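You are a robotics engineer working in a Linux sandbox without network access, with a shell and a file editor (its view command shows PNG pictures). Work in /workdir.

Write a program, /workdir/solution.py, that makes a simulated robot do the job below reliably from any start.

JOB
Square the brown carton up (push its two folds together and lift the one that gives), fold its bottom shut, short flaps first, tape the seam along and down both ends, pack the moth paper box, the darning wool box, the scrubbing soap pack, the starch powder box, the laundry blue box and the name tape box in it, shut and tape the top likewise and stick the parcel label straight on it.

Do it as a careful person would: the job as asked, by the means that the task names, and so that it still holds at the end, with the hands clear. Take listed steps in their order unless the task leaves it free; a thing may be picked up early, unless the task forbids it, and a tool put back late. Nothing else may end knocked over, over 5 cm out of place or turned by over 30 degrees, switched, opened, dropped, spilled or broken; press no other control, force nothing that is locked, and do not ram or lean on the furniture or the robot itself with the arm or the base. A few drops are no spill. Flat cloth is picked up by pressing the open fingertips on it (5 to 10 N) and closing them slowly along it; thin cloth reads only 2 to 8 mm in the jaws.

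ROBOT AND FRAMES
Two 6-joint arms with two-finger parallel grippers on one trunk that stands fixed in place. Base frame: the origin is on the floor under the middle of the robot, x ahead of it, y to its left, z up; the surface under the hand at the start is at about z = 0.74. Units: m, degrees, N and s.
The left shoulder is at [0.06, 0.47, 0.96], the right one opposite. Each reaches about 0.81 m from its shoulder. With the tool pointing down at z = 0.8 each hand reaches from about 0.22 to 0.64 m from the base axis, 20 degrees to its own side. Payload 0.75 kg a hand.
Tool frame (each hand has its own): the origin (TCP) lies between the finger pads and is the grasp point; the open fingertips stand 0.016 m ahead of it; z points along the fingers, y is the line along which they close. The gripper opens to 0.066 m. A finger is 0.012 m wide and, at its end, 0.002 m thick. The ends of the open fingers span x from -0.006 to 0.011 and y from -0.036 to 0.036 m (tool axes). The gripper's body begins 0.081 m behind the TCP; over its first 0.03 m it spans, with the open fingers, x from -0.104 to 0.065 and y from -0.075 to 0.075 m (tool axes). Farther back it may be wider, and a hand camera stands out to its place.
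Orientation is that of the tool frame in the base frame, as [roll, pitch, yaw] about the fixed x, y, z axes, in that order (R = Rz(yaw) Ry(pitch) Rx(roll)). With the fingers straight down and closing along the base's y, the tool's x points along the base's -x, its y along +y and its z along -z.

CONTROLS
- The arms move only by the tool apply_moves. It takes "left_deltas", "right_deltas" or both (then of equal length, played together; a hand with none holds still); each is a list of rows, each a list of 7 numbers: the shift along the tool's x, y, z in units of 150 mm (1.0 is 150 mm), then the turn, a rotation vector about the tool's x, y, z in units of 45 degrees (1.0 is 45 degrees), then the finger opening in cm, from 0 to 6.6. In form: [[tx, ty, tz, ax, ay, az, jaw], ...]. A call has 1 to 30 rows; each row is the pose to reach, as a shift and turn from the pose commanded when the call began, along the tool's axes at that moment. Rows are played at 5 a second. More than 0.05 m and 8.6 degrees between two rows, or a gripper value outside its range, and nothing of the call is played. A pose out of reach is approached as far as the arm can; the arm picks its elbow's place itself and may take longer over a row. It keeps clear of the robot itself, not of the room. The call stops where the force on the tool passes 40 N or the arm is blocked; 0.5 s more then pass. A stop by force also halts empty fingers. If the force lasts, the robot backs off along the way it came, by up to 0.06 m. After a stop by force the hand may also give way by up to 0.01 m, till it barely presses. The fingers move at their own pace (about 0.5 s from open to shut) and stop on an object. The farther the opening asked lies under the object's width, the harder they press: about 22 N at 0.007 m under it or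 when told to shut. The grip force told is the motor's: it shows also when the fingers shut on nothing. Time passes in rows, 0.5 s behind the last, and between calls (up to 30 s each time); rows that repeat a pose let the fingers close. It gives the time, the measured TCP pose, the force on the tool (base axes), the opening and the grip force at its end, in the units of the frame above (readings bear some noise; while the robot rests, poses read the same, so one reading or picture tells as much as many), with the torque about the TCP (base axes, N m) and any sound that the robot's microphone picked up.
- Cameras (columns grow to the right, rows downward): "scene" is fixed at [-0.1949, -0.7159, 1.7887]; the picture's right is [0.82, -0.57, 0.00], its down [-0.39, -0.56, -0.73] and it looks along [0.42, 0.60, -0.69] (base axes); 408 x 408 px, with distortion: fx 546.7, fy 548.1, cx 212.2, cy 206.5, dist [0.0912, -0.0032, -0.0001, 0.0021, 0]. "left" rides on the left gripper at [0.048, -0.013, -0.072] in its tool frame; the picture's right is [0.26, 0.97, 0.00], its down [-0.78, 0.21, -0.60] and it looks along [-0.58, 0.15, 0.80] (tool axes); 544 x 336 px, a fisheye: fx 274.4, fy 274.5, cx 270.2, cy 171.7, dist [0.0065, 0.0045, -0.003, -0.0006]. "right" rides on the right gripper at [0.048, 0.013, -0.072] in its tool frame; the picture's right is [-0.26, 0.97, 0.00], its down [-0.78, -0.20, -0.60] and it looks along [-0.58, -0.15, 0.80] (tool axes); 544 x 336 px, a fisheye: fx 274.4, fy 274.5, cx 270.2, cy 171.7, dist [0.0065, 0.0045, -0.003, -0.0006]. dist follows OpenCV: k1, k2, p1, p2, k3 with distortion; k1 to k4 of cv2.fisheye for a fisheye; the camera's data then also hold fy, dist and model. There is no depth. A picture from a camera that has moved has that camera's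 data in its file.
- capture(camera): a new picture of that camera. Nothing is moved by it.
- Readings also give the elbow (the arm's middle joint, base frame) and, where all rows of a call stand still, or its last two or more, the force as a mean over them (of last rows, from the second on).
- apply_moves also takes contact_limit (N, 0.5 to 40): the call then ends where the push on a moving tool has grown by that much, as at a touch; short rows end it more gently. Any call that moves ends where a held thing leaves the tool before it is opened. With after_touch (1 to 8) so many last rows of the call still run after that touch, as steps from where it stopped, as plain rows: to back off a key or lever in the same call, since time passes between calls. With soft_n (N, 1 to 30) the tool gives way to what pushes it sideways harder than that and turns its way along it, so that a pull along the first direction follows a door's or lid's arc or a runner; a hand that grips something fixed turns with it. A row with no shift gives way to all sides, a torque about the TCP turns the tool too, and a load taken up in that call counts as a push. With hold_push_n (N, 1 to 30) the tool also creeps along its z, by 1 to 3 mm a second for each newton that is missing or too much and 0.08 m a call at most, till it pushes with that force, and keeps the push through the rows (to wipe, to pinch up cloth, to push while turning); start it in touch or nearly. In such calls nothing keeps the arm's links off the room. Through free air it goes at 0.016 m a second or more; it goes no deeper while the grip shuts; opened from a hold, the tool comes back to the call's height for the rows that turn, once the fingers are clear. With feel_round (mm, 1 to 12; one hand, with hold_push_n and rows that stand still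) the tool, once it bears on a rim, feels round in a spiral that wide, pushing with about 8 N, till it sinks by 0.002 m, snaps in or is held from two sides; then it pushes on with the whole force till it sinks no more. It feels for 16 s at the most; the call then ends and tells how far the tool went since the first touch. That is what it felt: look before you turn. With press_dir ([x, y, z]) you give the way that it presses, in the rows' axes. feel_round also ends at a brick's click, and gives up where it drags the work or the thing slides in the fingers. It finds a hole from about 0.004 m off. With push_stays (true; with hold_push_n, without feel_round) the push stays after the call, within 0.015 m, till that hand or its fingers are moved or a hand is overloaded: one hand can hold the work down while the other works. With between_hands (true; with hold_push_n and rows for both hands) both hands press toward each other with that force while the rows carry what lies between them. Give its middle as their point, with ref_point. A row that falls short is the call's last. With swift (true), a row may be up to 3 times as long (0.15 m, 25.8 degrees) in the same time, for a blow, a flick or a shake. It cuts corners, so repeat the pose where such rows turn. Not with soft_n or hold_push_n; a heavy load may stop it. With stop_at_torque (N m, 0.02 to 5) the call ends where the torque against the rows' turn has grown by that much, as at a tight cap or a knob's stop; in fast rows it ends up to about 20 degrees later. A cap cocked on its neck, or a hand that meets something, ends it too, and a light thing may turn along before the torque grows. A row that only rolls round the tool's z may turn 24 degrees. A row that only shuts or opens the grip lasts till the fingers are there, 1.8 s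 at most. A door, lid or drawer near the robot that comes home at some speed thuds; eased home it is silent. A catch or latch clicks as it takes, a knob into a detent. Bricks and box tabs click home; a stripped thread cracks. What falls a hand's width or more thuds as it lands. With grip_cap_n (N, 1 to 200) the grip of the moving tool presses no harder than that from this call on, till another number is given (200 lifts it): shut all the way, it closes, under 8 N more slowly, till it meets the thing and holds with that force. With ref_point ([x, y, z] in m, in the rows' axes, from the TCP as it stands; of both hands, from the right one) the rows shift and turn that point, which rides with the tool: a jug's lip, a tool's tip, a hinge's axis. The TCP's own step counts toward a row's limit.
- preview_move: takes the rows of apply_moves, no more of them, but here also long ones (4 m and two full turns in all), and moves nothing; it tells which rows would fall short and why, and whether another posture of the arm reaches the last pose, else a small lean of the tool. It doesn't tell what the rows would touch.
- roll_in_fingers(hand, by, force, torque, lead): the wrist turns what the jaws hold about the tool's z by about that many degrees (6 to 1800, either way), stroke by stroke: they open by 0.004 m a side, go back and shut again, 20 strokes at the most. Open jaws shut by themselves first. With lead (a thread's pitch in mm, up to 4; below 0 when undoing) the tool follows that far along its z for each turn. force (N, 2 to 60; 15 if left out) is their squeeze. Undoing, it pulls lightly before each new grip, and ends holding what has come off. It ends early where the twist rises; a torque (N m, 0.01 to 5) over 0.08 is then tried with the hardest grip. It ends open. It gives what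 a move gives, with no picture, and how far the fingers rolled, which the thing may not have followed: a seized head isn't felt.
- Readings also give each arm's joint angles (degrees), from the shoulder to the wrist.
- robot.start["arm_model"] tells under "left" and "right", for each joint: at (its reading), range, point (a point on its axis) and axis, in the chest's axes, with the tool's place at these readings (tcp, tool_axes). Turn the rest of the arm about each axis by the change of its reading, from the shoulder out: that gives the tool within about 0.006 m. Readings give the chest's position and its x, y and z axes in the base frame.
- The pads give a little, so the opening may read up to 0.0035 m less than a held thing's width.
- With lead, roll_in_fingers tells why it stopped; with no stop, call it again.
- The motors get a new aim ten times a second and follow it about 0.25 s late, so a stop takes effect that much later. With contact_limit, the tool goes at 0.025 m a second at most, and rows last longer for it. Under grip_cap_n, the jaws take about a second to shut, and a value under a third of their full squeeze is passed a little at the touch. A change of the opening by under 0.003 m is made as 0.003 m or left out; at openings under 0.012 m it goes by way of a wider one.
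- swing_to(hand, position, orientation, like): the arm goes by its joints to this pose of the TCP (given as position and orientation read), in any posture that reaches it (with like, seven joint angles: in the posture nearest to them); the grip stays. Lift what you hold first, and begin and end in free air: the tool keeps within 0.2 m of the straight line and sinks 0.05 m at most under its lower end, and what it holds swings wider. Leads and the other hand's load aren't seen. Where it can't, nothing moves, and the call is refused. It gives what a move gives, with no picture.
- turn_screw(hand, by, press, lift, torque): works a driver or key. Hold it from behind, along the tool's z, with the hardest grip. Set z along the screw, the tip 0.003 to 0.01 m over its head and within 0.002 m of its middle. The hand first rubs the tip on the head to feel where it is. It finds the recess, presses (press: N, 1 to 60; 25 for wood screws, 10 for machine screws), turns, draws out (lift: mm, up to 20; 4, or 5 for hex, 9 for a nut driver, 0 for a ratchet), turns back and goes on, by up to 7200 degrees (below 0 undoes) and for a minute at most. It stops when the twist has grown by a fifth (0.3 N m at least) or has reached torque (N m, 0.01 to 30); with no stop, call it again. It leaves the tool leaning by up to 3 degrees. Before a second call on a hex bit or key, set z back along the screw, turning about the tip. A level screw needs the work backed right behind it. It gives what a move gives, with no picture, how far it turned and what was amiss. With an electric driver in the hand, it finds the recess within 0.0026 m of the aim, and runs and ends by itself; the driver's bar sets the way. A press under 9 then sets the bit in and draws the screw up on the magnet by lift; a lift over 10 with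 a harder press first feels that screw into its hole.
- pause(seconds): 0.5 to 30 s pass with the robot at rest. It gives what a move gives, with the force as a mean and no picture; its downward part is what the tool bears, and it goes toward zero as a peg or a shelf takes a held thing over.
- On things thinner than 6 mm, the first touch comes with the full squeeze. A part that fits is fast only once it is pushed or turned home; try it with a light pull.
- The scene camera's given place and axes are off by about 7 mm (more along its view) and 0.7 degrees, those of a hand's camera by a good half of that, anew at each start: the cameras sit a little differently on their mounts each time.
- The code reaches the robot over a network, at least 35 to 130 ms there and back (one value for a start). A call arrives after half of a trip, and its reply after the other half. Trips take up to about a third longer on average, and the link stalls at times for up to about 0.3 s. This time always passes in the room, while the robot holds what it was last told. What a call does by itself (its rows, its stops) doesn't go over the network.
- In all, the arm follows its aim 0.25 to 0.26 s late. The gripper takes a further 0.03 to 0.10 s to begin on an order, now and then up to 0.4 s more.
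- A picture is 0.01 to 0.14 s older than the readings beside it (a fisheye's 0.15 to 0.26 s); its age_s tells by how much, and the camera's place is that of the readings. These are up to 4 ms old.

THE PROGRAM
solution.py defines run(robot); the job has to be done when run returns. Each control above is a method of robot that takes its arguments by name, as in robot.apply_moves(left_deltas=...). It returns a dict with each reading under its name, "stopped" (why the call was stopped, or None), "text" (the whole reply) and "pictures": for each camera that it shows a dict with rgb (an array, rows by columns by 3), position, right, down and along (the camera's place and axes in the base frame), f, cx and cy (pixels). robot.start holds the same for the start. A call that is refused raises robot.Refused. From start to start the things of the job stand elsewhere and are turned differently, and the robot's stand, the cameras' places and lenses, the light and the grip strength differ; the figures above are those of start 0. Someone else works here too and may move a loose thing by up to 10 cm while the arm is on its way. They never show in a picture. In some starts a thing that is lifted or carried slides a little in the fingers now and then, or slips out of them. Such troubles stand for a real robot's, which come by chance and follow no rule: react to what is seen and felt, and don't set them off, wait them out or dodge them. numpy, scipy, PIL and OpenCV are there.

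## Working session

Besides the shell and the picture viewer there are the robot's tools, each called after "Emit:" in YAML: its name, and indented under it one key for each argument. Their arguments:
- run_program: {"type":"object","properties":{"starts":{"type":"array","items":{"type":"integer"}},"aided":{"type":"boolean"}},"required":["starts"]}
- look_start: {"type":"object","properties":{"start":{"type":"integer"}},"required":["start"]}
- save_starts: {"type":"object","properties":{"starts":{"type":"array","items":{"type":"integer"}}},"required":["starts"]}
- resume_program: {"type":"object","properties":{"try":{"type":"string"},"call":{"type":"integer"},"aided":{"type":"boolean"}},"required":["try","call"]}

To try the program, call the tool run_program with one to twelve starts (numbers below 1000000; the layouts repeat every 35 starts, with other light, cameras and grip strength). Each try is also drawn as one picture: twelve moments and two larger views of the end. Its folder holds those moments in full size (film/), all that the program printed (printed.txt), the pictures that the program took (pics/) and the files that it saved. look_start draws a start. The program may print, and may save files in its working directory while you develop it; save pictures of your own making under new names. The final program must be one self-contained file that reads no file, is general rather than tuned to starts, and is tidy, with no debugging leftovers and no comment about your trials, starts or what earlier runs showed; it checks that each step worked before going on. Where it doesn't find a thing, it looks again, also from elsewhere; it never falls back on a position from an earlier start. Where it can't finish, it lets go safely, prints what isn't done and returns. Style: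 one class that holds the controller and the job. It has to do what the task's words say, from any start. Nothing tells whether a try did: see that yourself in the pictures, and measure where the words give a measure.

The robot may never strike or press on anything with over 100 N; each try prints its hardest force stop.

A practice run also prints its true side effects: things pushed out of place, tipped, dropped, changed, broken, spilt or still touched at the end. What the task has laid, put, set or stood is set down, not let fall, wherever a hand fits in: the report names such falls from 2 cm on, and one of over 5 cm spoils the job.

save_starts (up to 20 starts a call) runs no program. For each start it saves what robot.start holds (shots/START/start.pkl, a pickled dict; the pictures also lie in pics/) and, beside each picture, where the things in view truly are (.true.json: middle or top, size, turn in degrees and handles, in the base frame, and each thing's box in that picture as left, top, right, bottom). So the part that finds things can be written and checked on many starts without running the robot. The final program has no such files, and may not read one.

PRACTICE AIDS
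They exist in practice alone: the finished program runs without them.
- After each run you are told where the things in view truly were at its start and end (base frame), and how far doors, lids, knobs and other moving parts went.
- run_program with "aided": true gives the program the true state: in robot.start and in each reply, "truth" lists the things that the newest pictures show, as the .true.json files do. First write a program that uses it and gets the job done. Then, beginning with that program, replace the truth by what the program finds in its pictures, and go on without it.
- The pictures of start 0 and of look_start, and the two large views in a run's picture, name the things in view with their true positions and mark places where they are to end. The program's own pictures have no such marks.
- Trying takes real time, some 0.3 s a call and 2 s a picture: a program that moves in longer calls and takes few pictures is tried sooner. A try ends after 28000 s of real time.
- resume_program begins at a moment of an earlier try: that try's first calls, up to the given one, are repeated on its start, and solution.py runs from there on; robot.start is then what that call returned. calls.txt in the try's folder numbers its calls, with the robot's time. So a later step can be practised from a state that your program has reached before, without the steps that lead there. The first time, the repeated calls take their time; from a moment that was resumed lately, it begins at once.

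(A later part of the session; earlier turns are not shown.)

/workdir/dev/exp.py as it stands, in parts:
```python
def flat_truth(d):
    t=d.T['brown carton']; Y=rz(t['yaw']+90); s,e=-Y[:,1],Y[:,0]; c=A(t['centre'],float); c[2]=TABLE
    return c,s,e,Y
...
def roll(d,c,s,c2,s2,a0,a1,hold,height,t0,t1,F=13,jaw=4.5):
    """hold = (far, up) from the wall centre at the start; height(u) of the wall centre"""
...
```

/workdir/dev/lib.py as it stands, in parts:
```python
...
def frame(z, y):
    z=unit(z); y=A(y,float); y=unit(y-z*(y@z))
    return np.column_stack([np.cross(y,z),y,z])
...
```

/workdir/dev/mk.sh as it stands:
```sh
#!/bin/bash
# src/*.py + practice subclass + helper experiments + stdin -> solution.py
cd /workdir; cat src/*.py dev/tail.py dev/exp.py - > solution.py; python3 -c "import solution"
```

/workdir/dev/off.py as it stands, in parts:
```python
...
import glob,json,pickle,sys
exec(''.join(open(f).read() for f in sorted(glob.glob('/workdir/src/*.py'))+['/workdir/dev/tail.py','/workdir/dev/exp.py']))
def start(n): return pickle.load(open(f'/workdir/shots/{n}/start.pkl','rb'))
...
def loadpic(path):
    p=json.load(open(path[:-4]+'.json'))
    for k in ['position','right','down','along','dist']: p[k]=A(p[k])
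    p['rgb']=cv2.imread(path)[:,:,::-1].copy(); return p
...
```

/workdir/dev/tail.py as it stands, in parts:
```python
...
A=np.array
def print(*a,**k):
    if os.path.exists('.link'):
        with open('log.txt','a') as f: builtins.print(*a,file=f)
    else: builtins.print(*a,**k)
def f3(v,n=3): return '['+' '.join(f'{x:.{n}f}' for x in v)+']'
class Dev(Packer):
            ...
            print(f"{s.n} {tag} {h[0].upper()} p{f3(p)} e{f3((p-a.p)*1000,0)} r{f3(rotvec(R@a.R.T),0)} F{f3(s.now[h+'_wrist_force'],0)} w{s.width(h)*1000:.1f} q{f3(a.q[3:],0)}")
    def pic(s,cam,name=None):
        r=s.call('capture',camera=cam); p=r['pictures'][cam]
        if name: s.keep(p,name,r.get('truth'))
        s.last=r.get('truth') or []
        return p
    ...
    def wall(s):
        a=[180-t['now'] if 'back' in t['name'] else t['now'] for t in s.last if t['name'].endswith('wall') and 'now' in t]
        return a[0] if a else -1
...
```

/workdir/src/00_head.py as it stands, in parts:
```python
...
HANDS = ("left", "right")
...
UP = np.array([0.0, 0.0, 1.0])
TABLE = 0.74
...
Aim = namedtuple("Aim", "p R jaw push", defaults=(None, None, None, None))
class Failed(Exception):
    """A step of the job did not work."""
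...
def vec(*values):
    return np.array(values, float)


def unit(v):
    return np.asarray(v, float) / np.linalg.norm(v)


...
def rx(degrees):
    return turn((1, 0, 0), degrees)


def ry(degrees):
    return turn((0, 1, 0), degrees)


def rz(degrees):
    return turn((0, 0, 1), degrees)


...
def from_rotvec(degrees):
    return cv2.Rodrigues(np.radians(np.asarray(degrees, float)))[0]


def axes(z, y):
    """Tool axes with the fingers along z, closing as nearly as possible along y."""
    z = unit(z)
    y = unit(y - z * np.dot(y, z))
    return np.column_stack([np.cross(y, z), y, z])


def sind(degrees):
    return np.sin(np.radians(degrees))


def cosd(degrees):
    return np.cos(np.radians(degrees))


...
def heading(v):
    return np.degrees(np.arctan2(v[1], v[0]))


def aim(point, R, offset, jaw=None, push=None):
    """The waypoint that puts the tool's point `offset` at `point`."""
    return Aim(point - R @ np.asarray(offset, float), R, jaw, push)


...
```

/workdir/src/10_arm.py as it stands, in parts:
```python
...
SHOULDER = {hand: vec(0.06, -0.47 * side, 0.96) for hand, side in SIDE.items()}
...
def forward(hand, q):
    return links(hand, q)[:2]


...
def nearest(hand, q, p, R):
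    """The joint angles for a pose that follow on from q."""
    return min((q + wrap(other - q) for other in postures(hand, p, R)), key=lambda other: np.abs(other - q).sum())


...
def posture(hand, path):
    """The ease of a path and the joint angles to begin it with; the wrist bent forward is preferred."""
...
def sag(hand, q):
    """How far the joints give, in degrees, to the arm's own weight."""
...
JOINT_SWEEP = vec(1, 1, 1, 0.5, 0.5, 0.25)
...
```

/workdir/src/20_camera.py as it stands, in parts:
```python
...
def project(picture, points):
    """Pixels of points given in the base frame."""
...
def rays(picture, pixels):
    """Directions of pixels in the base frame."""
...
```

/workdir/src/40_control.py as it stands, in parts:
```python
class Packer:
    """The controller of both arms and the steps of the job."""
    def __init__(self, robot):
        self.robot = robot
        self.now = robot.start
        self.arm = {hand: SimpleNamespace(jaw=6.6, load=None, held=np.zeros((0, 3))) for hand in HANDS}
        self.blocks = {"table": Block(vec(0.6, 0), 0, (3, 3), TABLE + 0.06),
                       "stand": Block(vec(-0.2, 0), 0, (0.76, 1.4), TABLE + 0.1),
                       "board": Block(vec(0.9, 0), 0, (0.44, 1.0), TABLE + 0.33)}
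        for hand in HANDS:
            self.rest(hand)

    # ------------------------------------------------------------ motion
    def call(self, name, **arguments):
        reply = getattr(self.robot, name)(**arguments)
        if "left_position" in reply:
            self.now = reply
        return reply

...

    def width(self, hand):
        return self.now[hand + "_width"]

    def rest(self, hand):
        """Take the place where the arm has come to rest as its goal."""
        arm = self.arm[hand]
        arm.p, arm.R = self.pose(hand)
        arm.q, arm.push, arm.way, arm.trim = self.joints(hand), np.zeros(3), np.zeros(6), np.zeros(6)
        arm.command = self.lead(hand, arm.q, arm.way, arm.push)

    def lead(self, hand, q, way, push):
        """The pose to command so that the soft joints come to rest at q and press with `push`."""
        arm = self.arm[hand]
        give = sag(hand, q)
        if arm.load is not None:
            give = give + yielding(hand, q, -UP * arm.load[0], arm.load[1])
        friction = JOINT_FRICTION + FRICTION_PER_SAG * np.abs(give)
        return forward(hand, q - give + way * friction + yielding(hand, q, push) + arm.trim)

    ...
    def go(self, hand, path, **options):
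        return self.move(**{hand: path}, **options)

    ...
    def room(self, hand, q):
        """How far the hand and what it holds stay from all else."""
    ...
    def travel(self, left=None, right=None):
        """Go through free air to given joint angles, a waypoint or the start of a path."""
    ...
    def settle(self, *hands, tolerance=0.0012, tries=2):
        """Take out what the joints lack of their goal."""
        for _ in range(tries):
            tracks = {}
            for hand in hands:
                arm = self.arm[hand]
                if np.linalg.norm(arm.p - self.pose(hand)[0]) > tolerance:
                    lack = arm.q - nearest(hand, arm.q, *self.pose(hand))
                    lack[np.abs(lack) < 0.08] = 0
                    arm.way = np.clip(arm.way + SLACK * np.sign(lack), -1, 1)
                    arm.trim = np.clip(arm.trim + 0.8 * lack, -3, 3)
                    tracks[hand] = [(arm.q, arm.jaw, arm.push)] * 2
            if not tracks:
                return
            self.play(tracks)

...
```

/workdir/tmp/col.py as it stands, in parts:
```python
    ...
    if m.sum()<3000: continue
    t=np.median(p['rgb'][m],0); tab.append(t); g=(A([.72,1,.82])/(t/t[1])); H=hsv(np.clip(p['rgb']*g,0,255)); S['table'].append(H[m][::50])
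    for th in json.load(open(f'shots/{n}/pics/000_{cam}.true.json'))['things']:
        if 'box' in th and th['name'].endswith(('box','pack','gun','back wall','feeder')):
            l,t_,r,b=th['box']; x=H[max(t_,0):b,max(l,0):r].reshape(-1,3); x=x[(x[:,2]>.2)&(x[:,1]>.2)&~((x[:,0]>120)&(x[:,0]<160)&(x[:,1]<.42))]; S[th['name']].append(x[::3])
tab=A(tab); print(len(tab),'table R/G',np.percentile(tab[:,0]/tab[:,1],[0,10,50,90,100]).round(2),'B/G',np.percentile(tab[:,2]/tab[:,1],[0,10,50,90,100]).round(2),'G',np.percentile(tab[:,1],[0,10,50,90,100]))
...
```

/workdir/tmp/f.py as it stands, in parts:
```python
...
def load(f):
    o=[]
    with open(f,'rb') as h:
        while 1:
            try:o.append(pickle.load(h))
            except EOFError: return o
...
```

View /workdir/tmp/m.png

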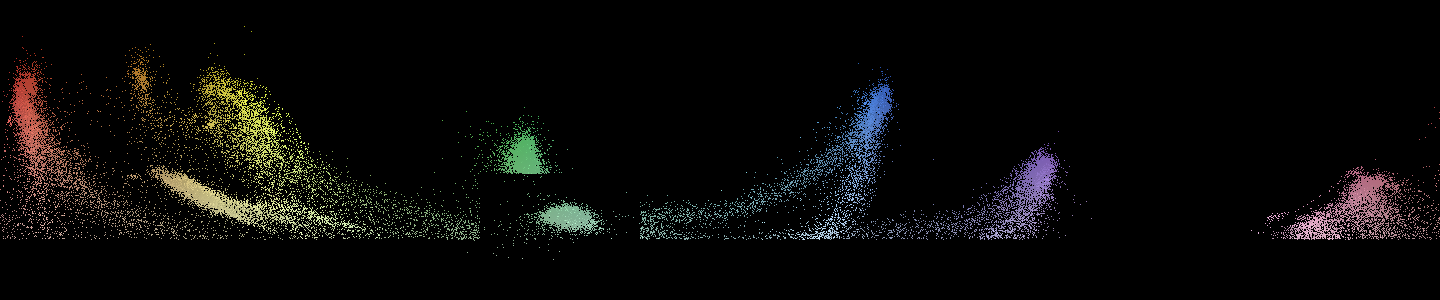

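```bash
cd /workdir; sed -i 's/g=(A(\[.72,1,.82\])\/(t\/t\[1\]))/g=(A([.8,1,.82])\/(t\/t[1]))**float(sys.argv[1])/; s/(x\[:,1\]<.42)/(x[:,1]<.34)/' tmp/col.py; for k in 0 0.5; do python3 tmp/col.py $k; done; python3 - <<'E'
exec(open('dev/off.py').read())
def hsv(rgb): return cv2.cvtColor(rgb.astype(np.float32)/255,cv2.COLOR_RGB2HSV)
def at(f,pts):
    H=hsv(cv2.blur(loadpic(f)['rgb'],(3,3))); print(f[-18:],*[f'{k}{f3(H[y,x],2)}' for k,(x,y) in pts.items()])
at('runs/051_start5/204_laid_r.png',dict(side=(140,90),side2=(200,40),top=(310,30),floor=(0,0),finger=(340,180),fin2=(200,200),wall=(450,120)))
at('runs/051_start5/198_high_l.png',dict(top=(200,80),tape=(235,25),floor=(365,70),plat=(480,60),fin=(170,170)))
at('runs/049_start5/181_top_r.png',dict(roll=(375,262),hub=(395,272),feeder=(360,190),label=(280,145),floor=(45,60),fin=(420,140)))
at('runs/006_start36/c00.png',dict(floor=(430,200),floor2=(375,20),sheen=(255,170)))
E
```

```text
78 table R/G [0.7  0.76 0.8  0.84 0.86] B/G [0.7  0.77 0.82 0.86 0.93] G [114.  126.  150.  192.5 222. ]
table                      71938 H [101. 104. 124. 141. 144.] S [0.13 0.16 0.21 0.25 0.29] V [0.33 0.42 0.57 0.8  0.88]
moth paper box             14506 H [101. 104. 120. 134. 138.] S [0.2  0.21 0.39 0.49 0.53] V [0.23 0.29 0.55 0.75 0.84]
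darning wool box           16151 H [249. 256. 271. 284. 288.] S [0.21 0.22 0.39 0.46 0.49] V [0.27 0.33 0.6  0.85 0.94]
scrubbing soap pack        34310 H [34. 40. 54. 65. 73.] S [0.21 0.24 0.55 0.74 0.78] V [0.22 0.36 0.87 1.   1.  ]
starch powder box          14807 H [328. 331. 346. 361. 367.] S [0.2  0.21 0.33 0.46 0.48] V [0.36 0.47 0.8  1.   1.  ]
laundry blue box           18601 H [202. 208. 220. 224. 226.] S [0.22 0.27 0.54 0.66 0.69] V [0.29 0.38 0.71 0.94 1.  ]
name tape box              13420 H [ 1.  3.  7. 22. 28.] S [0.21 0.26 0.58 0.73 0.78] V [0.24 0.32 0.75 0.98 1.  ]
brown carton back wall     317593 H [31. 33. 39. 48. 52.] S [0.23 0.28 0.4  0.48 0.52] V [0.27 0.62 0.86 1.   1.  ]
red tape gun               11421 H [16. 23. 36. 49. 57.] S [0.2  0.21 0.43 0.76 0.81] V [0.2  0.21 0.62 1.   1.  ]
78 table R/G [0.7  0.76 0.8  0.84 0.86] B/G [0.7  0.77 0.82 0.86 0.93] G [114.  126.  150.  192.5 222. ]
table                      79637 H [109. 113. 126. 140. 145.] S [0.14 0.16 0.2  0.24 0.27] V [0.34 0.42 0.58 0.82 0.91]
moth paper box             13526 H [103. 107. 121. 130. 133.] S [0.2  0.21 0.39 0.48 0.52] V [0.23 0.29 0.55 0.75 0.85]
darning wool box           16772 H [254. 261. 271. 280. 285.] S [0.2  0.22 0.39 0.46 0.49] V [0.28 0.33 0.6  0.84 0.91]
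scrubbing soap pack        32941 H [32. 44. 53. 65. 72.] S [0.21 0.25 0.56 0.74 0.77] V [0.23 0.4  0.88 1.   1.  ]
starch powder box          15453 H [331. 334. 345. 359. 366.] S [0.2  0.21 0.33 0.46 0.48] V [0.36 0.47 0.8  1.   1.  ]
laundry blue box           18630 H [202. 209. 221. 224. 226.] S [0.22 0.28 0.55 0.66 0.69] V [0.29 0.39 0.72 0.93 0.99]
name tape box              13451 H [ 2.  4.  7. 22. 28.] S [0.21 0.27 0.58 0.73 0.77] V [0.24 0.32 0.75 0.98 1.  ]
brown carton back wall     319185 H [31. 34. 39. 51. 56.] S [0.23 0.29 0.4  0.47 0.5 ] V [0.28 0.64 0.86 0.99 1.  ]
red tape gun               11133 H [16. 24. 37. 51. 58.] S [0.2  0.21 0.42 0.77 0.81] V [0.2  0.21 0.61 1.   1.  ]
rt5/204_laid_r.png side[33.33 0.50 0.57] side2[31.34 0.45 0.59] top[39.23 0.37 0.82] floor[180.00 1.00 0.00] finger[40.00 0.12 0.20] fin2[35.00 0.23 0.20] wall[40.91 0.10 0.82]
rt5/198_high_l.png top[39.07 0.42 0.81] tape[31.49 0.77 0.72] floor[16.12 0.42 0.63] plat[50.00 0.05 0.48] fin[42.86 0.09 0.30]
art5/181_top_r.png roll[30.88 0.78 0.69] hub[6.50 0.66 0.93] feeder[195.00 0.03 0.45] label[30.00 0.05 0.93] floor[16.80 0.53 0.37] fin[34.29 0.12 0.24]
06_start36/c00.png floor[25.00 0.11 0.42] floor2[40.00 0.20 0.12] sheen[122.07 0.15 0.76]
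```

```bash
cd /workdir; cat > tmp/cal.py <<'E'
exec(open('dev/off.py').read())
from scipy.optimize import least_squares
def colours(p):
    h,s,v=cv2.split(cv2.cvtColor(p['rgb'].astype(np.float32)/255,cv2.COLOR_RGB2HSV))
    hue=lambda a,b:(h-a)%360<(b-a)%360; lit=v>0.2; green=hue(85,175)&(s>0.09)&lit; ts=np.median(s[green])
    return {'table':green&(s<ts+0.1),'moth paper box':green&(s>ts+0.11),'darning wool box':hue(245,300)&(s>0.2)&lit,'scrubbing soap pack':lit&(hue(45,80)&(s>0.52)|hue(56,80)&(s>0.38)),
      'starch powder box':hue(315,2)&(s>0.17)&(v>0.3),'laundry blue box':hue(195,240)&(s>0.3)&lit,'name tape box':hue(355,16)&(s>0.45)&lit,'carton':hue(24,58)&(s>0.22)&(s<0.6)&(v>0.35),'grey':(v<0.55)&(s<0.28)&~green|(v<0.15)}
def contour(p,M,name,near):
    m=cv2.morphologyEx(M[name].astype(np.uint8),cv2.MORPH_CLOSE,np.ones((3,3),np.uint8)); hid=cv2.dilate(cv2.morphologyEx(M['grey'].astype(np.uint8),cv2.MORPH_OPEN,np.ones((5,5),np.uint8)),np.ones((7,7),np.uint8))
    cs=[c for c in cv2.findContours(m,cv2.RETR_EXTERNAL,cv2.CHAIN_APPROX_NONE)[0] if cv2.contourArea(c)>(1500 if name=='carton' else 80)]
    if name!='carton': cs=[c for c in cs if np.linalg.norm(c[:,0].mean(0)-near)<55]
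    if not cs: return np.zeros((0,2))
    c=max(cs,key=cv2.contourArea)[:,0]; t=np.roll(c,-2,0)-np.roll(c,2,0); nrm=np.column_stack([-t[:,1],t[:,0]])/(np.linalg.norm(t,axis=1)[:,None]+1e-9)
    ok=(hid[c[:,1],c[:,0]]==0)&(c[:,0]>2)&(c[:,0]<541)&(c[:,1]>2)&(c[:,1]<333)
    return (c+0.5*nrm)[ok][::2]
def box(c,yaw,size): return A(c)+(A(list(itertools.product((-.5,.5),repeat=3)))*size)@rz(yaw).T
def outside(o,V,r):
    d=V-o; ax=unit(d.mean(0)); B=axes(ax,A([0.3,0.9,0.1])); k=cv2.convexHull(np.float32((d/(d@ax)[:,None])@B[:,:2]),returnPoints=False)[:,0]
    n=np.cross(d[k],d[np.roll(k,-1)]); n/=np.linalg.norm(n,axis=1)[:,None]*-np.sign(n[0]@ax); return (r@n.T).max(1)
def solve(p,T):
    M=colours(p); obs=[]
    for k,t in T.items():
        if k.endswith(('box','pack')): V=box(t['centre'],t['yaw'],t['size']); px=contour(p,M,k,project(p,A(t['centre'])))
        elif k=='brown carton': V=box(A(t['centre'])+rz(t['yaw'])[:,0]*0.085+[0,0,0.004],t['yaw'],[0.411,0.272,0.011]); px=contour(p,M,'carton',0)
        else: continue
        if len(px)>10: obs.append((V,rays(p,px)))
    f=lambda x:np.concatenate([outside(p['position']+x[:3]/1000,V,r@from_rotvec(x[3:]).T) for V,r in obs])*274
    x=np.zeros(6)
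    for sc in (8,3,1): r=least_squares(f,x,loss='cauchy',f_scale=sc,diff_step=None,x_scale=[3,3,3,1,1,1]); x=r.x
    return x,len(obs),np.mean(np.abs(r.fun)<1.5)
if __name__=='__main__':
  out={}
  for run in ('006_start36','006_start6'):
    T={}; P=[loadpic(f) for f in sorted(glob.glob(f'runs/{run}/c??.png'))]
    for p in P: T.update({t['name']:t for t in p['truth']})
    out[run]=[]
    for p in P:
        x,n,g=solve(p,T); r=p['read']; R=Rotation.from_euler('xyz',r['left_orientation'],degrees=True).as_matrix(); tcp=A(r['left_position']); q=np.delete(r['left_joint angles'],2)
        e=(p['position']+x[:3]/1000+from_rotvec(x[3:])@(tcp-p['position'])-tcp)*1000; out[run].append((q,x,n,g,R,p['position'],tcp))
        if n>=4 and len(out[run])<17: print(f3(q,0),n,'%.2f'%g,'tcp',f3(e,0),'rot tool',f3(R.T@x[3:],1))
  pickle.dump(out,open('tmp/cal.pkl','wb'))
E
time python3 tmp/cal.py
```

```text
[-18 31 84 34 102 43] 7 0.55 tcp [-1 7 12] rot tool [3.8 2.9 -1.1]
[19 13 102 6 68 74] 6 0.68 tcp [-5 -2 9] rot tool [0.4 4.8 -4.8]
[27 8 106 3 66 75] 6 0.82 tcp [-8 2 6] rot tool [1.2 4.3 -5.2]
[29 16 76 -4 112 -16] 7 0.66 tcp [2 5 6] rot tool [4.6 -0.6 -1.5]
[-27 -8 121 35 78 -28] 7 0.76 tcp [3 7 9] rot tool [3.7 -2.0 -3.4]
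[-10 39 64 35 106 84] 6 0.62 tcp [-10 2 19] rot tool [2.7 4.2 -0.9]
[31 -2 99 -2 88 68] 6 0.88 tcp [-14 3 3] rot tool [2.3 4.4 -3.2]
[41 11 105 -12 74 77] 5 0.77 tcp [-14 4 9] rot tool [1.0 4.8 -4.2]
[1 6 99 20 84 60] 7 0.57 tcp [-8 3 7] rot tool [2.7 3.7 -3.0]
[39 23 93 -31 95 -41] 6 0.66 tcp [-3 6 -0] rot tool [4.6 -2.7 -2.1]
[-1 -3 107 19 82 24] 6 0.79 tcp [-6 5 6] rot tool [4.0 1.9 -2.7]
[14 24 67 9 113 -12] 7 0.53 tcp [-26 9 4] rot tool [2.4 -5.0 -0.8]
[56 8 104 -24 70 150] 6 0.23 tcp [-27 -69 -148] rot tool [7.5 -27.9 -1.5]
[50 2 117 -29 75 30] 7 0.64 tcp [-12 9 1] rot tool [3.4 2.7 -4.3]
[22 -8 124 -11 66 8] 7 0.68 tcp [-7 4 4] rot tool [3.4 1.4 -4.8]
[-14 -5 107 14 88 -46] 7 0.52 tcp [3 15 6] rot tool [4.9 -3.5 -3.5]
[-18 31 84 34 102 43] 6 0.36 tcp [63 58 -30] rot tool [-12.9 27.1 -8.5]
[19 13 102 6 68 74] 7 0.47 tcp [-1 -2 4] rot tool [-2.4 -2.7 0.2]
[27 8 106 3 66 75] 6 0.65 tcp [4 1 4] rot tool [-2.6 -2.6 -0.4]
[29 16 76 -4 111 -16] 6 0.68 tcp [-2 2 7] rot tool [-3.2 2.3 -3.1]
[-27 -8 122 35 78 -28] 6 0.74 tcp [-9 -7 0] rot tool [-2.4 3.7 0.1]
[-10 39 63 35 106 84] 4 0.75 tcp [3 -5 2] rot tool [-2.7 -4.0 -2.3]
[31 -2 99 -2 88 68] 7 0.75 tcp [-2 2 5] rot tool [-1.8 -2.5 -1.3]
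[40 11 105 -12 74 77] 7 0.64 tcp [4 -1 12] rot tool [-2.0 -2.9 -0.5]
[1 6 99 19 84 60] 5 0.40 tcp [142 143 -53] rot tool [-18.0 45.4 -8.4]
[39 23 92 -31 96 -41] 6 0.38 tcp [42 50 49] rot tool [4.8 -7.9 8.4]
[-1 -3 107 20 82 24] 7 0.59 tcp [-12 10 -3] rot tool [-2.1 -0.4 1.7]
[14 24 68 9 113 -12] 6 0.63 tcp [-21 5 12] rot tool [-3.7 -0.9 -2.1]
[56 8 105 -23 69 149] 6 0.73 tcp [2 3 6] rot tool [4.4 -3.5 -0.6]
[50 2 117 -29 75 30] 6 0.87 tcp [6 0 10] rot tool [-3.4 -0.0 -0.5]
[22 -8 124 -11 66 8] 6 0.77 tcp [-1 4 5] rot tool [-3.7 0.8 0.6]
[-14 -5 107 14 88 -46] 7 0.38 tcp [39 -14 55] rot tool [1.7 12.2 -6.1]
real	0m12.011s
user	0m10.429s
sys	0m0.283s
```

```bash
cd /workdir; cat > tmp/cal2.py <<'E'
exec(open('tmp/cal.py').read().split("if __name__")[0])
out=pickle.load(open('tmp/cal.pkl','rb'))
for run,D in out.items():
    T={}; P=[loadpic(f) for f in sorted(glob.glob(f'runs/{run}/c??.png'))]
    for p in P: T.update({t['name']:t for t in p['truth']})
    O=[]
    for p,(q,x,n,g,R,cam,tcp) in zip(P,D):
        M=colours(p); obs=[]
        for k,t in T.items():
            if k.endswith(('box','pack')):
                px=contour(p,M,k,project(p,A(t['centre'])))
                if len(px)>30: obs.append((box(t['centre'],t['yaw'],t['size']),rays(p,px)[::2]))
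        O.append((q,R,cam,tcp,obs))
    def pose(o,x):
        q,R,cam,tcp,obs=o; p0,R0=forward('left',q); g=sag('left',q)
        p1,R1=forward('left',q+x[:6]+np.r_[0,x[12:16],0]*g); dR=R1@R0.T; return tcp+p1-p0+dR@(cam-tcp+R@x[6:9]/1000),dR@R@from_rotvec(x[9:12])@R.T,p1-p0
    def f(x,W):
        res=[]
        for o in O:
            c,dR,_=pose(o,x); res+=[outside(c,V,r@dR.T)*274 for V,r in o[4]]
        return np.concatenate(res+[x/W])
    for tag,W in (('offsets',np.r_[[2]*6,[1]*3,[.15]*3,[.001]*4]),('+flex',np.r_[[2]*6,[1]*3,[.15]*3,[.5]*4])):
        x=np.zeros(16); x[3]=-4.5 if '36' in run else 3.5
        for sc in (10,3,1): r=least_squares(f,x,loss='cauchy',f_scale=sc,args=(W,),max_nfev=15,x_scale=W); x=r.x
        print(run,tag,'dq',f3(x[:6],2),'mount',f3(x[6:9],1),f3(x[9:12],2),'flex',f3(x[12:],2),'med |res| %.2f'%np.median(np.abs(r.fun)),'tcp err',f3(np.mean([pose(o,x)[2] for o in O],0)*1000,1),f3(np.std([pose(o,x)[2] for o in O],0)*1000,1))
    for o in O[:12]:
        c,dR,_=pose(o,x); g=lambda y:np.concatenate([outside(c,V,r@(from_rotvec(y)@dR).T)*274 for V,r in o[4]]); r=least_squares(g,np.zeros(3),loss='cauchy',f_scale=1.5); print('   ',f3(o[0],0),len(o[4]),'left over rot',f3(r.x,2),'%.2f'%np.median(np.abs(r.fun)))
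E
time python3 tmp/cal2.py
```

```text
006_start36 offsets dq [-1.80 0.14 -0.02 4.23 0.53 1.37] mount [4.2 5.4 -4.8] [-0.11 -0.15 -0.01] flex [0.00 0.00 0.00 -0.00] med |res| 1.29 tcp err [-0.8 -0.2 0.9] [3.6 2.7 4.5]
006_start36 +flex dq [-1.81 -0.92 -0.12 4.21 0.54 1.33] mount [3.7 4.9 -1.7] [-0.24 -0.06 -0.00] flex [0.38 0.83 1.17 0.87] med |res| 1.23 tcp err [-2.2 0.3 3.8] [3.4 2.7 4.4]
    [-18 31 84 34 102 43] 6 left over rot [0.26 -0.15 -0.30] 1.08
    [19 13 102 6 68 74] 6 left over rot [-0.61 0.07 0.08] 0.80
    [27 8 106 3 66 75] 5 left over rot [-0.09 -0.10 0.44] 0.58
    [29 16 76 -4 112 -16] 6 left over rot [0.04 -0.21 0.12] 0.66
    [-27 -8 121 35 78 -28] 6 left over rot [-0.04 -0.04 -0.15] 0.60
    [-10 39 64 35 106 84] 5 left over rot [-0.08 0.01 0.18] 1.10
    [31 -2 99 -2 88 68] 4 left over rot [-0.37 0.27 -0.13] 0.42
    [41 11 105 -12 74 77] 3 left over rot [0.13 0.14 0.08] 0.57
    [1 6 99 20 84 60] 6 left over rot [0.46 0.04 0.07] 0.94
    [39 23 93 -31 95 -41] 4 left over rot [0.03 0.03 -0.05] 0.51
    [-1 -3 107 19 82 24] 4 left over rot [0.43 0.20 -0.62] 0.68
    [14 24 67 9 113 -12] 6 left over rot [-0.12 0.08 0.00] 3.02
006_start6 offsets dq [0.94 0.16 -0.83 -3.19 2.28 -96.37] mount [-73.5 -36.0 -1.8] [-0.48 0.09 -98.21] flex [-0.00 -0.00 -0.00 0.00] med |res| 1.60 tcp err [-2.8 3.7 4.0] [3.7 1.9 3.7]
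006_start6 +flex dq [1.19 1.59 0.94 -3.39 3.10 -22.00] mount [-8.2 -23.6 -2.8] [0.02 -0.22 -24.18] flex [-0.41 -6.04 -0.86 0.81] med |res| 1.53 tcp err [-0.2 1.9 3.2] [3.4 2.0 3.7]
    [-18 31 84 34 102 43] 4 left over rot [0.20 -0.26 0.04] 0.61
    [19 13 102 6 68 74] 5 left over rot [-0.36 0.20 0.20] 0.80
    [27 8 106 3 66 75] 5 left over rot [0.10 -0.52 0.65] 0.76
    [29 16 76 -4 111 -16] 5 left over rot [0.14 -0.29 0.43] 0.84
    [-27 -8 122 35 78 -28] 5 left over rot [0.07 0.17 -0.38] 0.81
    [-10 39 63 35 106 84] 3 left over rot [0.06 -0.18 0.73] 0.90
    [31 -2 99 -2 88 68] 6 left over rot [-0.53 0.39 0.27] 0.78
    [40 11 105 -12 74 77] 5 left over rot [0.20 -0.20 0.08] 0.74
    [1 6 99 19 84 60] 4 left over rot [0.21 0.15 -0.14] 0.86
    [39 23 92 -31 96 -41] 5 left over rot [0.01 -0.19 0.40] 0.72
    [-1 -3 107 20 82 24] 6 left over rot [0.52 0.25 -0.58] 1.25
    [14 24 68 9 113 -12] 5 left over rot [-0.15 -0.06 0.59] 0.87
real	1m1.005s
user	1m1.578s
sys	0m0.388s
```

```bash
cd /workdir
cat > src/20_camera.py <<'E'


# ---------------------------------------------------------------- hand cameras

ITEMS = {"moth paper box": (0.09, 0.054, 0.024), "darning wool box": (0.088, 0.05, 0.03),
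         "scrubbing soap pack": (0.085, 0.052, 0.034), "starch powder box": (0.08, 0.05, 0.038),
         "laundry blue box": (0.075, 0.048, 0.03), "name tape box": (0.07, 0.042, 0.026)}
# How far an arm may truly be from its readings: six joints (degrees), its camera's place (mm) and axes (degrees).
FAULT_SPREAD = vec(2, 0.7, 1, 4, 2.5, 2, 3, 3, 3, 0.3, 0.3, 0.3)
GRID = np.s_[2::4, 2::4]


def grown(mask, size):
    return cv2.dilate(mask.astype(np.uint8), np.ones((size, size), np.uint8)) > 0


def shrunk(mask, size):
    return ~grown(~mask, size)


def colours(rgb):
    """Masks of the things' colours, and of the dark grey of the robot, which may hide them."""
    h, s, v = cv2.split(cv2.cvtColor(cv2.GaussianBlur(rgb.astype(np.float32) / 255, (3, 3), 0.7), cv2.COLOR_RGB2HSV))

    def tone(first, last, saturation, value=0.2):
        return ((h - first) % 360 < (last - first) % 360) & (s > saturation) & (v > value)

    green, white, red = tone(80, 180, 0.09), (s < 0.16) & (v > 0.62), tone(350, 14, 0.45)
    vivid = green & (s > (np.median(s[green]) if green.any() else 0.2) + 0.11)
    tape = tone(20, 44, 0.62, 0.25)
    items = (vivid, tone(245, 300, 0.2), tone(46, 80, 0.52) | tone(56, 80, 0.38), tone(315, 2, 0.17, 0.3),
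             tone(195, 240, 0.3), red)
    masks = {name: mask | white & ~green & grown(mask, 7) for name, mask in zip(ITEMS, items)}
    masks.update(table=green & ~vivid, white=white & ~green, tape=tape, gun=red | tone(14, 44, 0.58),
                 carton=tone(24, 60, 0.24, 0.27) & ~items[2],
                 grey=grown(shrunk((v < 0.56) & (s < 0.27) & ~green | (v < 0.15), 5), 5))
    return masks


def view_of(hand, q, picture):
    """A picture with its camera's place in the tool frame; q are the joint angles as they read."""
    p, R = forward(hand, q)
    camera = Rotation.from_matrix(np.column_stack([picture[key] for key in ("right", "down", "along")])).as_matrix()
    view = SimpleNamespace(hand=hand, q=q, eye=R.T @ (picture["position"] - p), mount=R.T @ camera, outlines={},
                           lens=np.array([[picture["f"], 0, picture["cx"]], [0, picture["fy"], picture["cy"]], [0, 0, 1]]),
                           dist=np.asarray(picture["dist"], float), masks=colours(picture["rgb"]))
    rows, columns = np.indices(picture["rgb"].shape[:2])
    view.rays = rays(view, np.stack([columns[GRID], rows[GRID]], axis=-1))
    return view


def place(view, fault):
    """Set the true place and axes of the view's camera."""
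    p, R = forward(view.hand, view.q + fault[:6])
    view.origin, view.axes = p + R @ (view.eye + fault[6:9] / 1000), R @ from_rotvec(fault[9:]) @ view.mount
    return view


def rays(view, pixels):
    """Directions of pixels in the camera's axes."""
    flat = cv2.fisheye.undistortPoints(np.asarray(pixels, float).reshape(-1, 1, 2), view.lens, view.dist)[:, 0]
    directions = np.column_stack([flat, np.ones(len(flat))])
    return directions / np.linalg.norm(directions, axis=1, keepdims=True)


def project(view, points):
    """Pixels of points given in the base frame."""
    x, y, z = np.moveaxis((np.asarray(points) - view.origin) @ view.axes, -1, 0)
    radius = np.hypot(x, y) + 1e-12
    angle = np.minimum(np.arctan2(radius, z), 1.5)
    scale = angle * np.polyval([*view.dist[::-1], 1], angle ** 2) / radius
    return np.stack([x * scale, y * scale], axis=-1) * np.diag(view.lens)[:2] + view.lens[:2, 2]


def shows(view, colour, points):
    """Which points show a colour, and which can be seen at all."""
    column, row = np.moveaxis(np.rint(project(view, points)).astype(int), -1, 0)
    height, width = view.masks[colour].shape
    inside = (column >= 0) & (column < width) & (row >= 0) & (row < height)
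    column, row = column * inside, row * inside
    return inside & view.masks[colour][row, column], inside & ~view.masks["grey"][row, column]


def blobs(view, colour):
    """Contours of a colour's patches, the largest first."""
    mask = shrunk(grown(view.masks[colour], 3), 3).astype(np.uint8)
    contours = cv2.findContours(mask, cv2.RETR_EXTERNAL, cv2.CHAIN_APPROX_NONE)[0]
    return sorted((c[:, 0] for c in contours if cv2.contourArea(c) > 60), key=cv2.contourArea, reverse=True)


def outline(view, colour):
    """Rays along the borders of a colour, less those where the robot or the picture's edge cuts it off."""
    if colour not in view.outlines:
        cut = np.pad(grown(view.masks["grey"] & (colour != "white"), 7)[3:-3, 3:-3], 3, constant_values=True)
        pixels = [np.zeros((0, 2))]
        for contour in blobs(view, colour):
            along = np.roll(contour, -2, axis=0) - np.roll(contour, 2, axis=0)
            outward = along[:, ::-1] * (-1, 1) / (np.linalg.norm(along, axis=1, keepdims=True) + 1e-9)
            pixels.append((contour + 0.45 * outward)[~cut[contour[:, 1], contour[:, 0]]][::2])
        pixels = np.vstack(pixels)
        view.outlines[colour] = rays(view, pixels) if len(pixels) else np.zeros((0, 3))
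    return view.outlines[colour]


def beyond(view, solids, directions):
    """How many pixels the rays pass outside the silhouette of some convex solids; negative inside."""
    distances = []
    for corners in solids:
        corners = (corners - view.origin) @ view.axes
        middle = unit(corners.mean(axis=0))
        flat = corners[:, :2] - np.outer(corners @ middle, middle[:2])
        hull = corners[cv2.convexHull(np.float32(flat / np.maximum(corners @ middle, 1e-3)[:, None]), returnPoints=False)[:, 0]]
        planes = np.cross(hull, np.roll(hull, -1, axis=0))
        planes /= np.linalg.norm(planes, axis=1, keepdims=True) * -np.sign(planes.sum(axis=0) @ middle) + 1e-15
        distances.append((directions @ planes.T).max(axis=1))
    return np.min(distances, axis=0) * view.lens[0, 0]


def adjust(residuals, start, spread, scales=(16, 8, 8, 4, 4, 2, 2, 1, 1, 1)):
    """Robust least squares on pixel residuals, held near `start` by the given spreads."""
    x = np.array(start, float)
    for scale in scales:
        now = residuals(x)
        slopes = np.column_stack([(residuals(x + step) - now) / 0.01 for step in np.diag(0.01 * spread)])
        weighted = slopes.T * (0.1 / scale ** 2 / (1 + (now / (2 * scale)) ** 2) ** 2)
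        x -= spread * np.linalg.solve(weighted @ slopes + np.eye(len(x)), weighted @ now + (x - start) / spread)
    return x
E
cat > src/30_models.py <<'E'


# ---------------------------------------------------------------- the things' shapes

CUBE = np.array(list(itertools.product((0, 1), repeat=3)), float)
LONG, SHORT, HEIGHT, FLAP, CARD = 0.24, 0.17, 0.101, 0.0855, 0.0035
# The carton's axes run along its long walls, from its bottom to its top, and from its front to its back wall.
LYING, INVERTED, UPRIGHT = np.eye(3), rx(-90), rx(90)


def cuboid(size, centre=(0, 0, 0)):
    return (CUBE - 0.5) * size + centre


def carton_plates(attitude, wall=90, bottom=(0, 0), top=(0, 0)):
    """Walls and flaps of the carton as it rests on z = 0; the flaps' angles are given as (short, long)."""
    long_side, short_side, axis = vec(LONG, 0, 0), SHORT * vec(cosd(wall), 0, sind(wall)), vec(0, 1, 0)
    corner, plates = -(long_side + short_side) / 2, []
    for index, side in enumerate((long_side, short_side, -long_side, -short_side)):
        along, is_long = unit(side), index % 2 == 0
        out = np.cross(axis, along)
        plates.append(corner - axis * HEIGHT / 2 + CUBE @ [side, axis * HEIGHT, out * CARD])
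        for end, angle in ((-axis, bottom[is_long]), (axis, top[is_long])):
            hinge = corner + along * 0.004 + out * CARD / 2 + end * (HEIGHT / 2 - (0 if is_long else CARD))
            reach, face = end * cosd(angle) - out * sind(angle), out * cosd(angle) + end * sind(angle)
            plates.append(hinge - face * CARD / 2 + CUBE @ [side - along * 0.008, reach * FLAP, face * CARD])
        corner = corner + side
    plates = np.array(plates) @ attitude.T
    return plates - UP * plates[..., 2].min()


def set_down(solids, x, y, yaw):
    R = rz(yaw)
    return [corners @ R.T + (x, y, TABLE) for corners in solids]
E
python3 - <<'E'
s=open('/workdir/src/40_control.py').read()
s=s.replace('SimpleNamespace(jaw=6.6, load=None, held=np.zeros((0, 3))) for hand in HANDS}','SimpleNamespace(jaw=6.6, load=None, held=np.zeros((0, 3)), fault=np.zeros(12))\n                    for hand in HANDS}')
a=s.index('    def pose('); b=s.index('    def width')
s=s[:a]+'''    def reading(self, hand):
        """The joint angles as they read; the tool's pose tells them more finely."""
        q = np.delete(vec(*self.now[hand + "_joint angles"]), 2)
        R = Rotation.from_euler("xyz", self.now[hand + "_orientation"], degrees=True).as_matrix()
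        return nearest(hand, q, vec(*self.now[hand + "_position"]), R) if abs(q[4]) > 8 else q

    def joints(self, hand):
        return self.reading(hand) + self.arm[hand].fault[:6]

    def pose(self, hand):
        return forward(hand, self.joints(hand))

    def point(self, hand, offset):
        p, R = self.pose(hand)
        return p + R @ np.asarray(offset, float)

'''+s[b:]
s=s.replace("q - give + way * friction","q - arm.fault[:6] - give + way * friction").replace("lack = arm.q - nearest(hand, arm.q, *self.pose(hand))","lack = arm.q - self.joints(hand)")
open('/workdir/src/40_control.py','w').write(s)
E
cat > src/50_sight.py <<'E'

    # ------------------------------------------------------------ seeing

    def capture(self, hand):
        picture = self.call("capture", camera=hand)["pictures"][hand]
        return place(view_of(hand, self.reading(hand), picture), self.arm[hand].fault)

    def viewpoints(self, hand, target, distance, slants, turns, rolls):
        """Joint angles from which a hand's camera sees the target above the fingers."""
        eye, mount = self.cameras[hand]
        home = heading(SHOULDER[hand] - target)
        for slant, turned, roll in itertools.product(slants, turns, rolls):
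            look = rz(home + turned) @ ry(slant) @ axes(-UP, vec(1, 0, 0)) @ rz(roll)
            R = look @ rx(-8) @ mount.T
            merit, q = posture(hand, [aim(target - distance * look[:, 2], R, eye)])
            if merit > 0.6 and self.room(hand, q) > 0.03:
                yield q

    def view_from(self, hand, q):
        self.arm[hand].jaw = 6.6
        self.travel(**{hand: q})
        self.go(hand, [Aim()] * 2)
        return self.capture(hand)

    def look(self, hand, target, distance=0.36, slants=(15, 30, 45), turns=(0, -30, 30)):
        """A view of the target from the posture that is nearest."""
        options = list(self.viewpoints(hand, target, distance, slants, turns, range(0, 360, 45)))
        if not options:
            raise Failed(f"the {hand} camera has no view of {np.round(target, 2)}")
        return self.view_from(hand, min(options, key=lambda q: np.abs((q - self.arm[hand].q) * JOINT_SWEEP).max()))

    def tour(self, hand, target, count=9):
        """Views of the target from postures that differ as much as they can."""
        options = list(self.viewpoints(hand, target, 0.37, (5, 25, 42), (-70, -35, 0, 35, 70), range(0, 360, 30)))
        chosen = [self.arm[hand].q]
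        for _ in range(count):
            chosen.append(max(options, key=lambda q: min(np.linalg.norm((q - other) * JOINT_SWEEP) for other in chosen)))
        chosen, views = chosen[1:], []
        while chosen:
            chosen.sort(key=lambda q: np.abs((q - self.arm[hand].q) * JOINT_SWEEP).max())
            views.append(self.view_from(hand, chosen.pop(0)))
        return views
E
python3 - <<'E'
s=open('/workdir/src/40_control.py').read()
s=s.replace('''        for hand in HANDS:
            self.rest(hand)
''','''        self.cameras = {}
        for hand in HANDS:
            self.rest(hand)
            if hand in self.now.get("pictures", {}):
                view = view_of(hand, self.reading(hand), self.now["pictures"][hand])
                self.cameras[hand] = view.eye, view.mount
''',1)
open('/workdir/src/40_control.py','w').write(s)
s=open('/workdir/dev/tail.py').read()
s=s.replace("    def pic(s","""    def capture(s,h):
        v=Packer.capture(s,h); s.last=s.now.get('truth') or []; cv2.imwrite(f'v{s.n:04d}{h[0]}.png',s.now['pictures'][h]['rgb'][:,:,::-1])
        pickle.dump(dict(hand=h,q=v.q,pic={k:x for k,x in s.now['pictures'][h].items() if k!='rgb'},fault=s.arm[h].fault,truth=s.last,way=s.arm[h].way,load=s.arm[h].load,w=s.width(h),tag=getattr(s,'tag','')),open(f'v{s.n:04d}{h[0]}.pkl','wb')); v.n=s.n
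        return v
    def pic(s""")
open('/workdir/dev/tail.py','w').write(s)
E
cat >> dev/off.py <<'E'
def loadviews(run):
    out=[]
    for f in sorted(glob.glob(f'/workdir/runs/{run}/v????[lr].pkl')):
        d=pickle.load(open(f,'rb')); rgb=cv2.imread(f[:-4]+'.png')[:,:,::-1].copy(); v=place(view_of(d['hand'],d['q'],d['pic']|{'rgb':rgb}),d['fault']); v.rgb=rgb; v.d=d; v.n=int(f[-9:-5]); v.truth={t['name']:t for t in d['truth']}; out.append(v)
    return out
def draw(v,solids,colour=None,label=''):
    im=v.rgb.copy(); yy,xx=np.indices(im.shape[:2])
    if colour:
        for p in project(v,v.origin+outline(v,colour)@v.axes.T).round().astype(int): im[min(p[1],335),min(p[0],543)]=(255,0,255)
    if len(solids):
        m=(beyond(v,solids,rays(v,np.stack([xx,yy],-1)))<0).reshape(im.shape[:2]); im[m&~shrunk(m,3)]=(0,255,255)
    cv2.putText(im,f'{v.n} {label}',(5,330),0,0.5,(255,255,0),1); return im
E
dev/mk.sh <<'E'
def run(robot):
    d=Dev(robot); d.tag='survey'
    d.look('left',A([0.5,0.4,TABLE]),0.42,(10,20),(0,)); d.look('right',A([0.48,-0.38,TABLE]),0.42,(10,20),(0,))
    c,s,e,Y=flat_truth(d) if 'brown carton' in d.T else (A([0.42,0.15,TABLE]),A([0,-1,0]),0,0); c=c+0.085*s
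    for h in HANDS:
        q=d.arm[h].q; d.tag='tour'; d.tour(h,c,12); d.travel(**{h:q})
E
```

```text
(no output)
```

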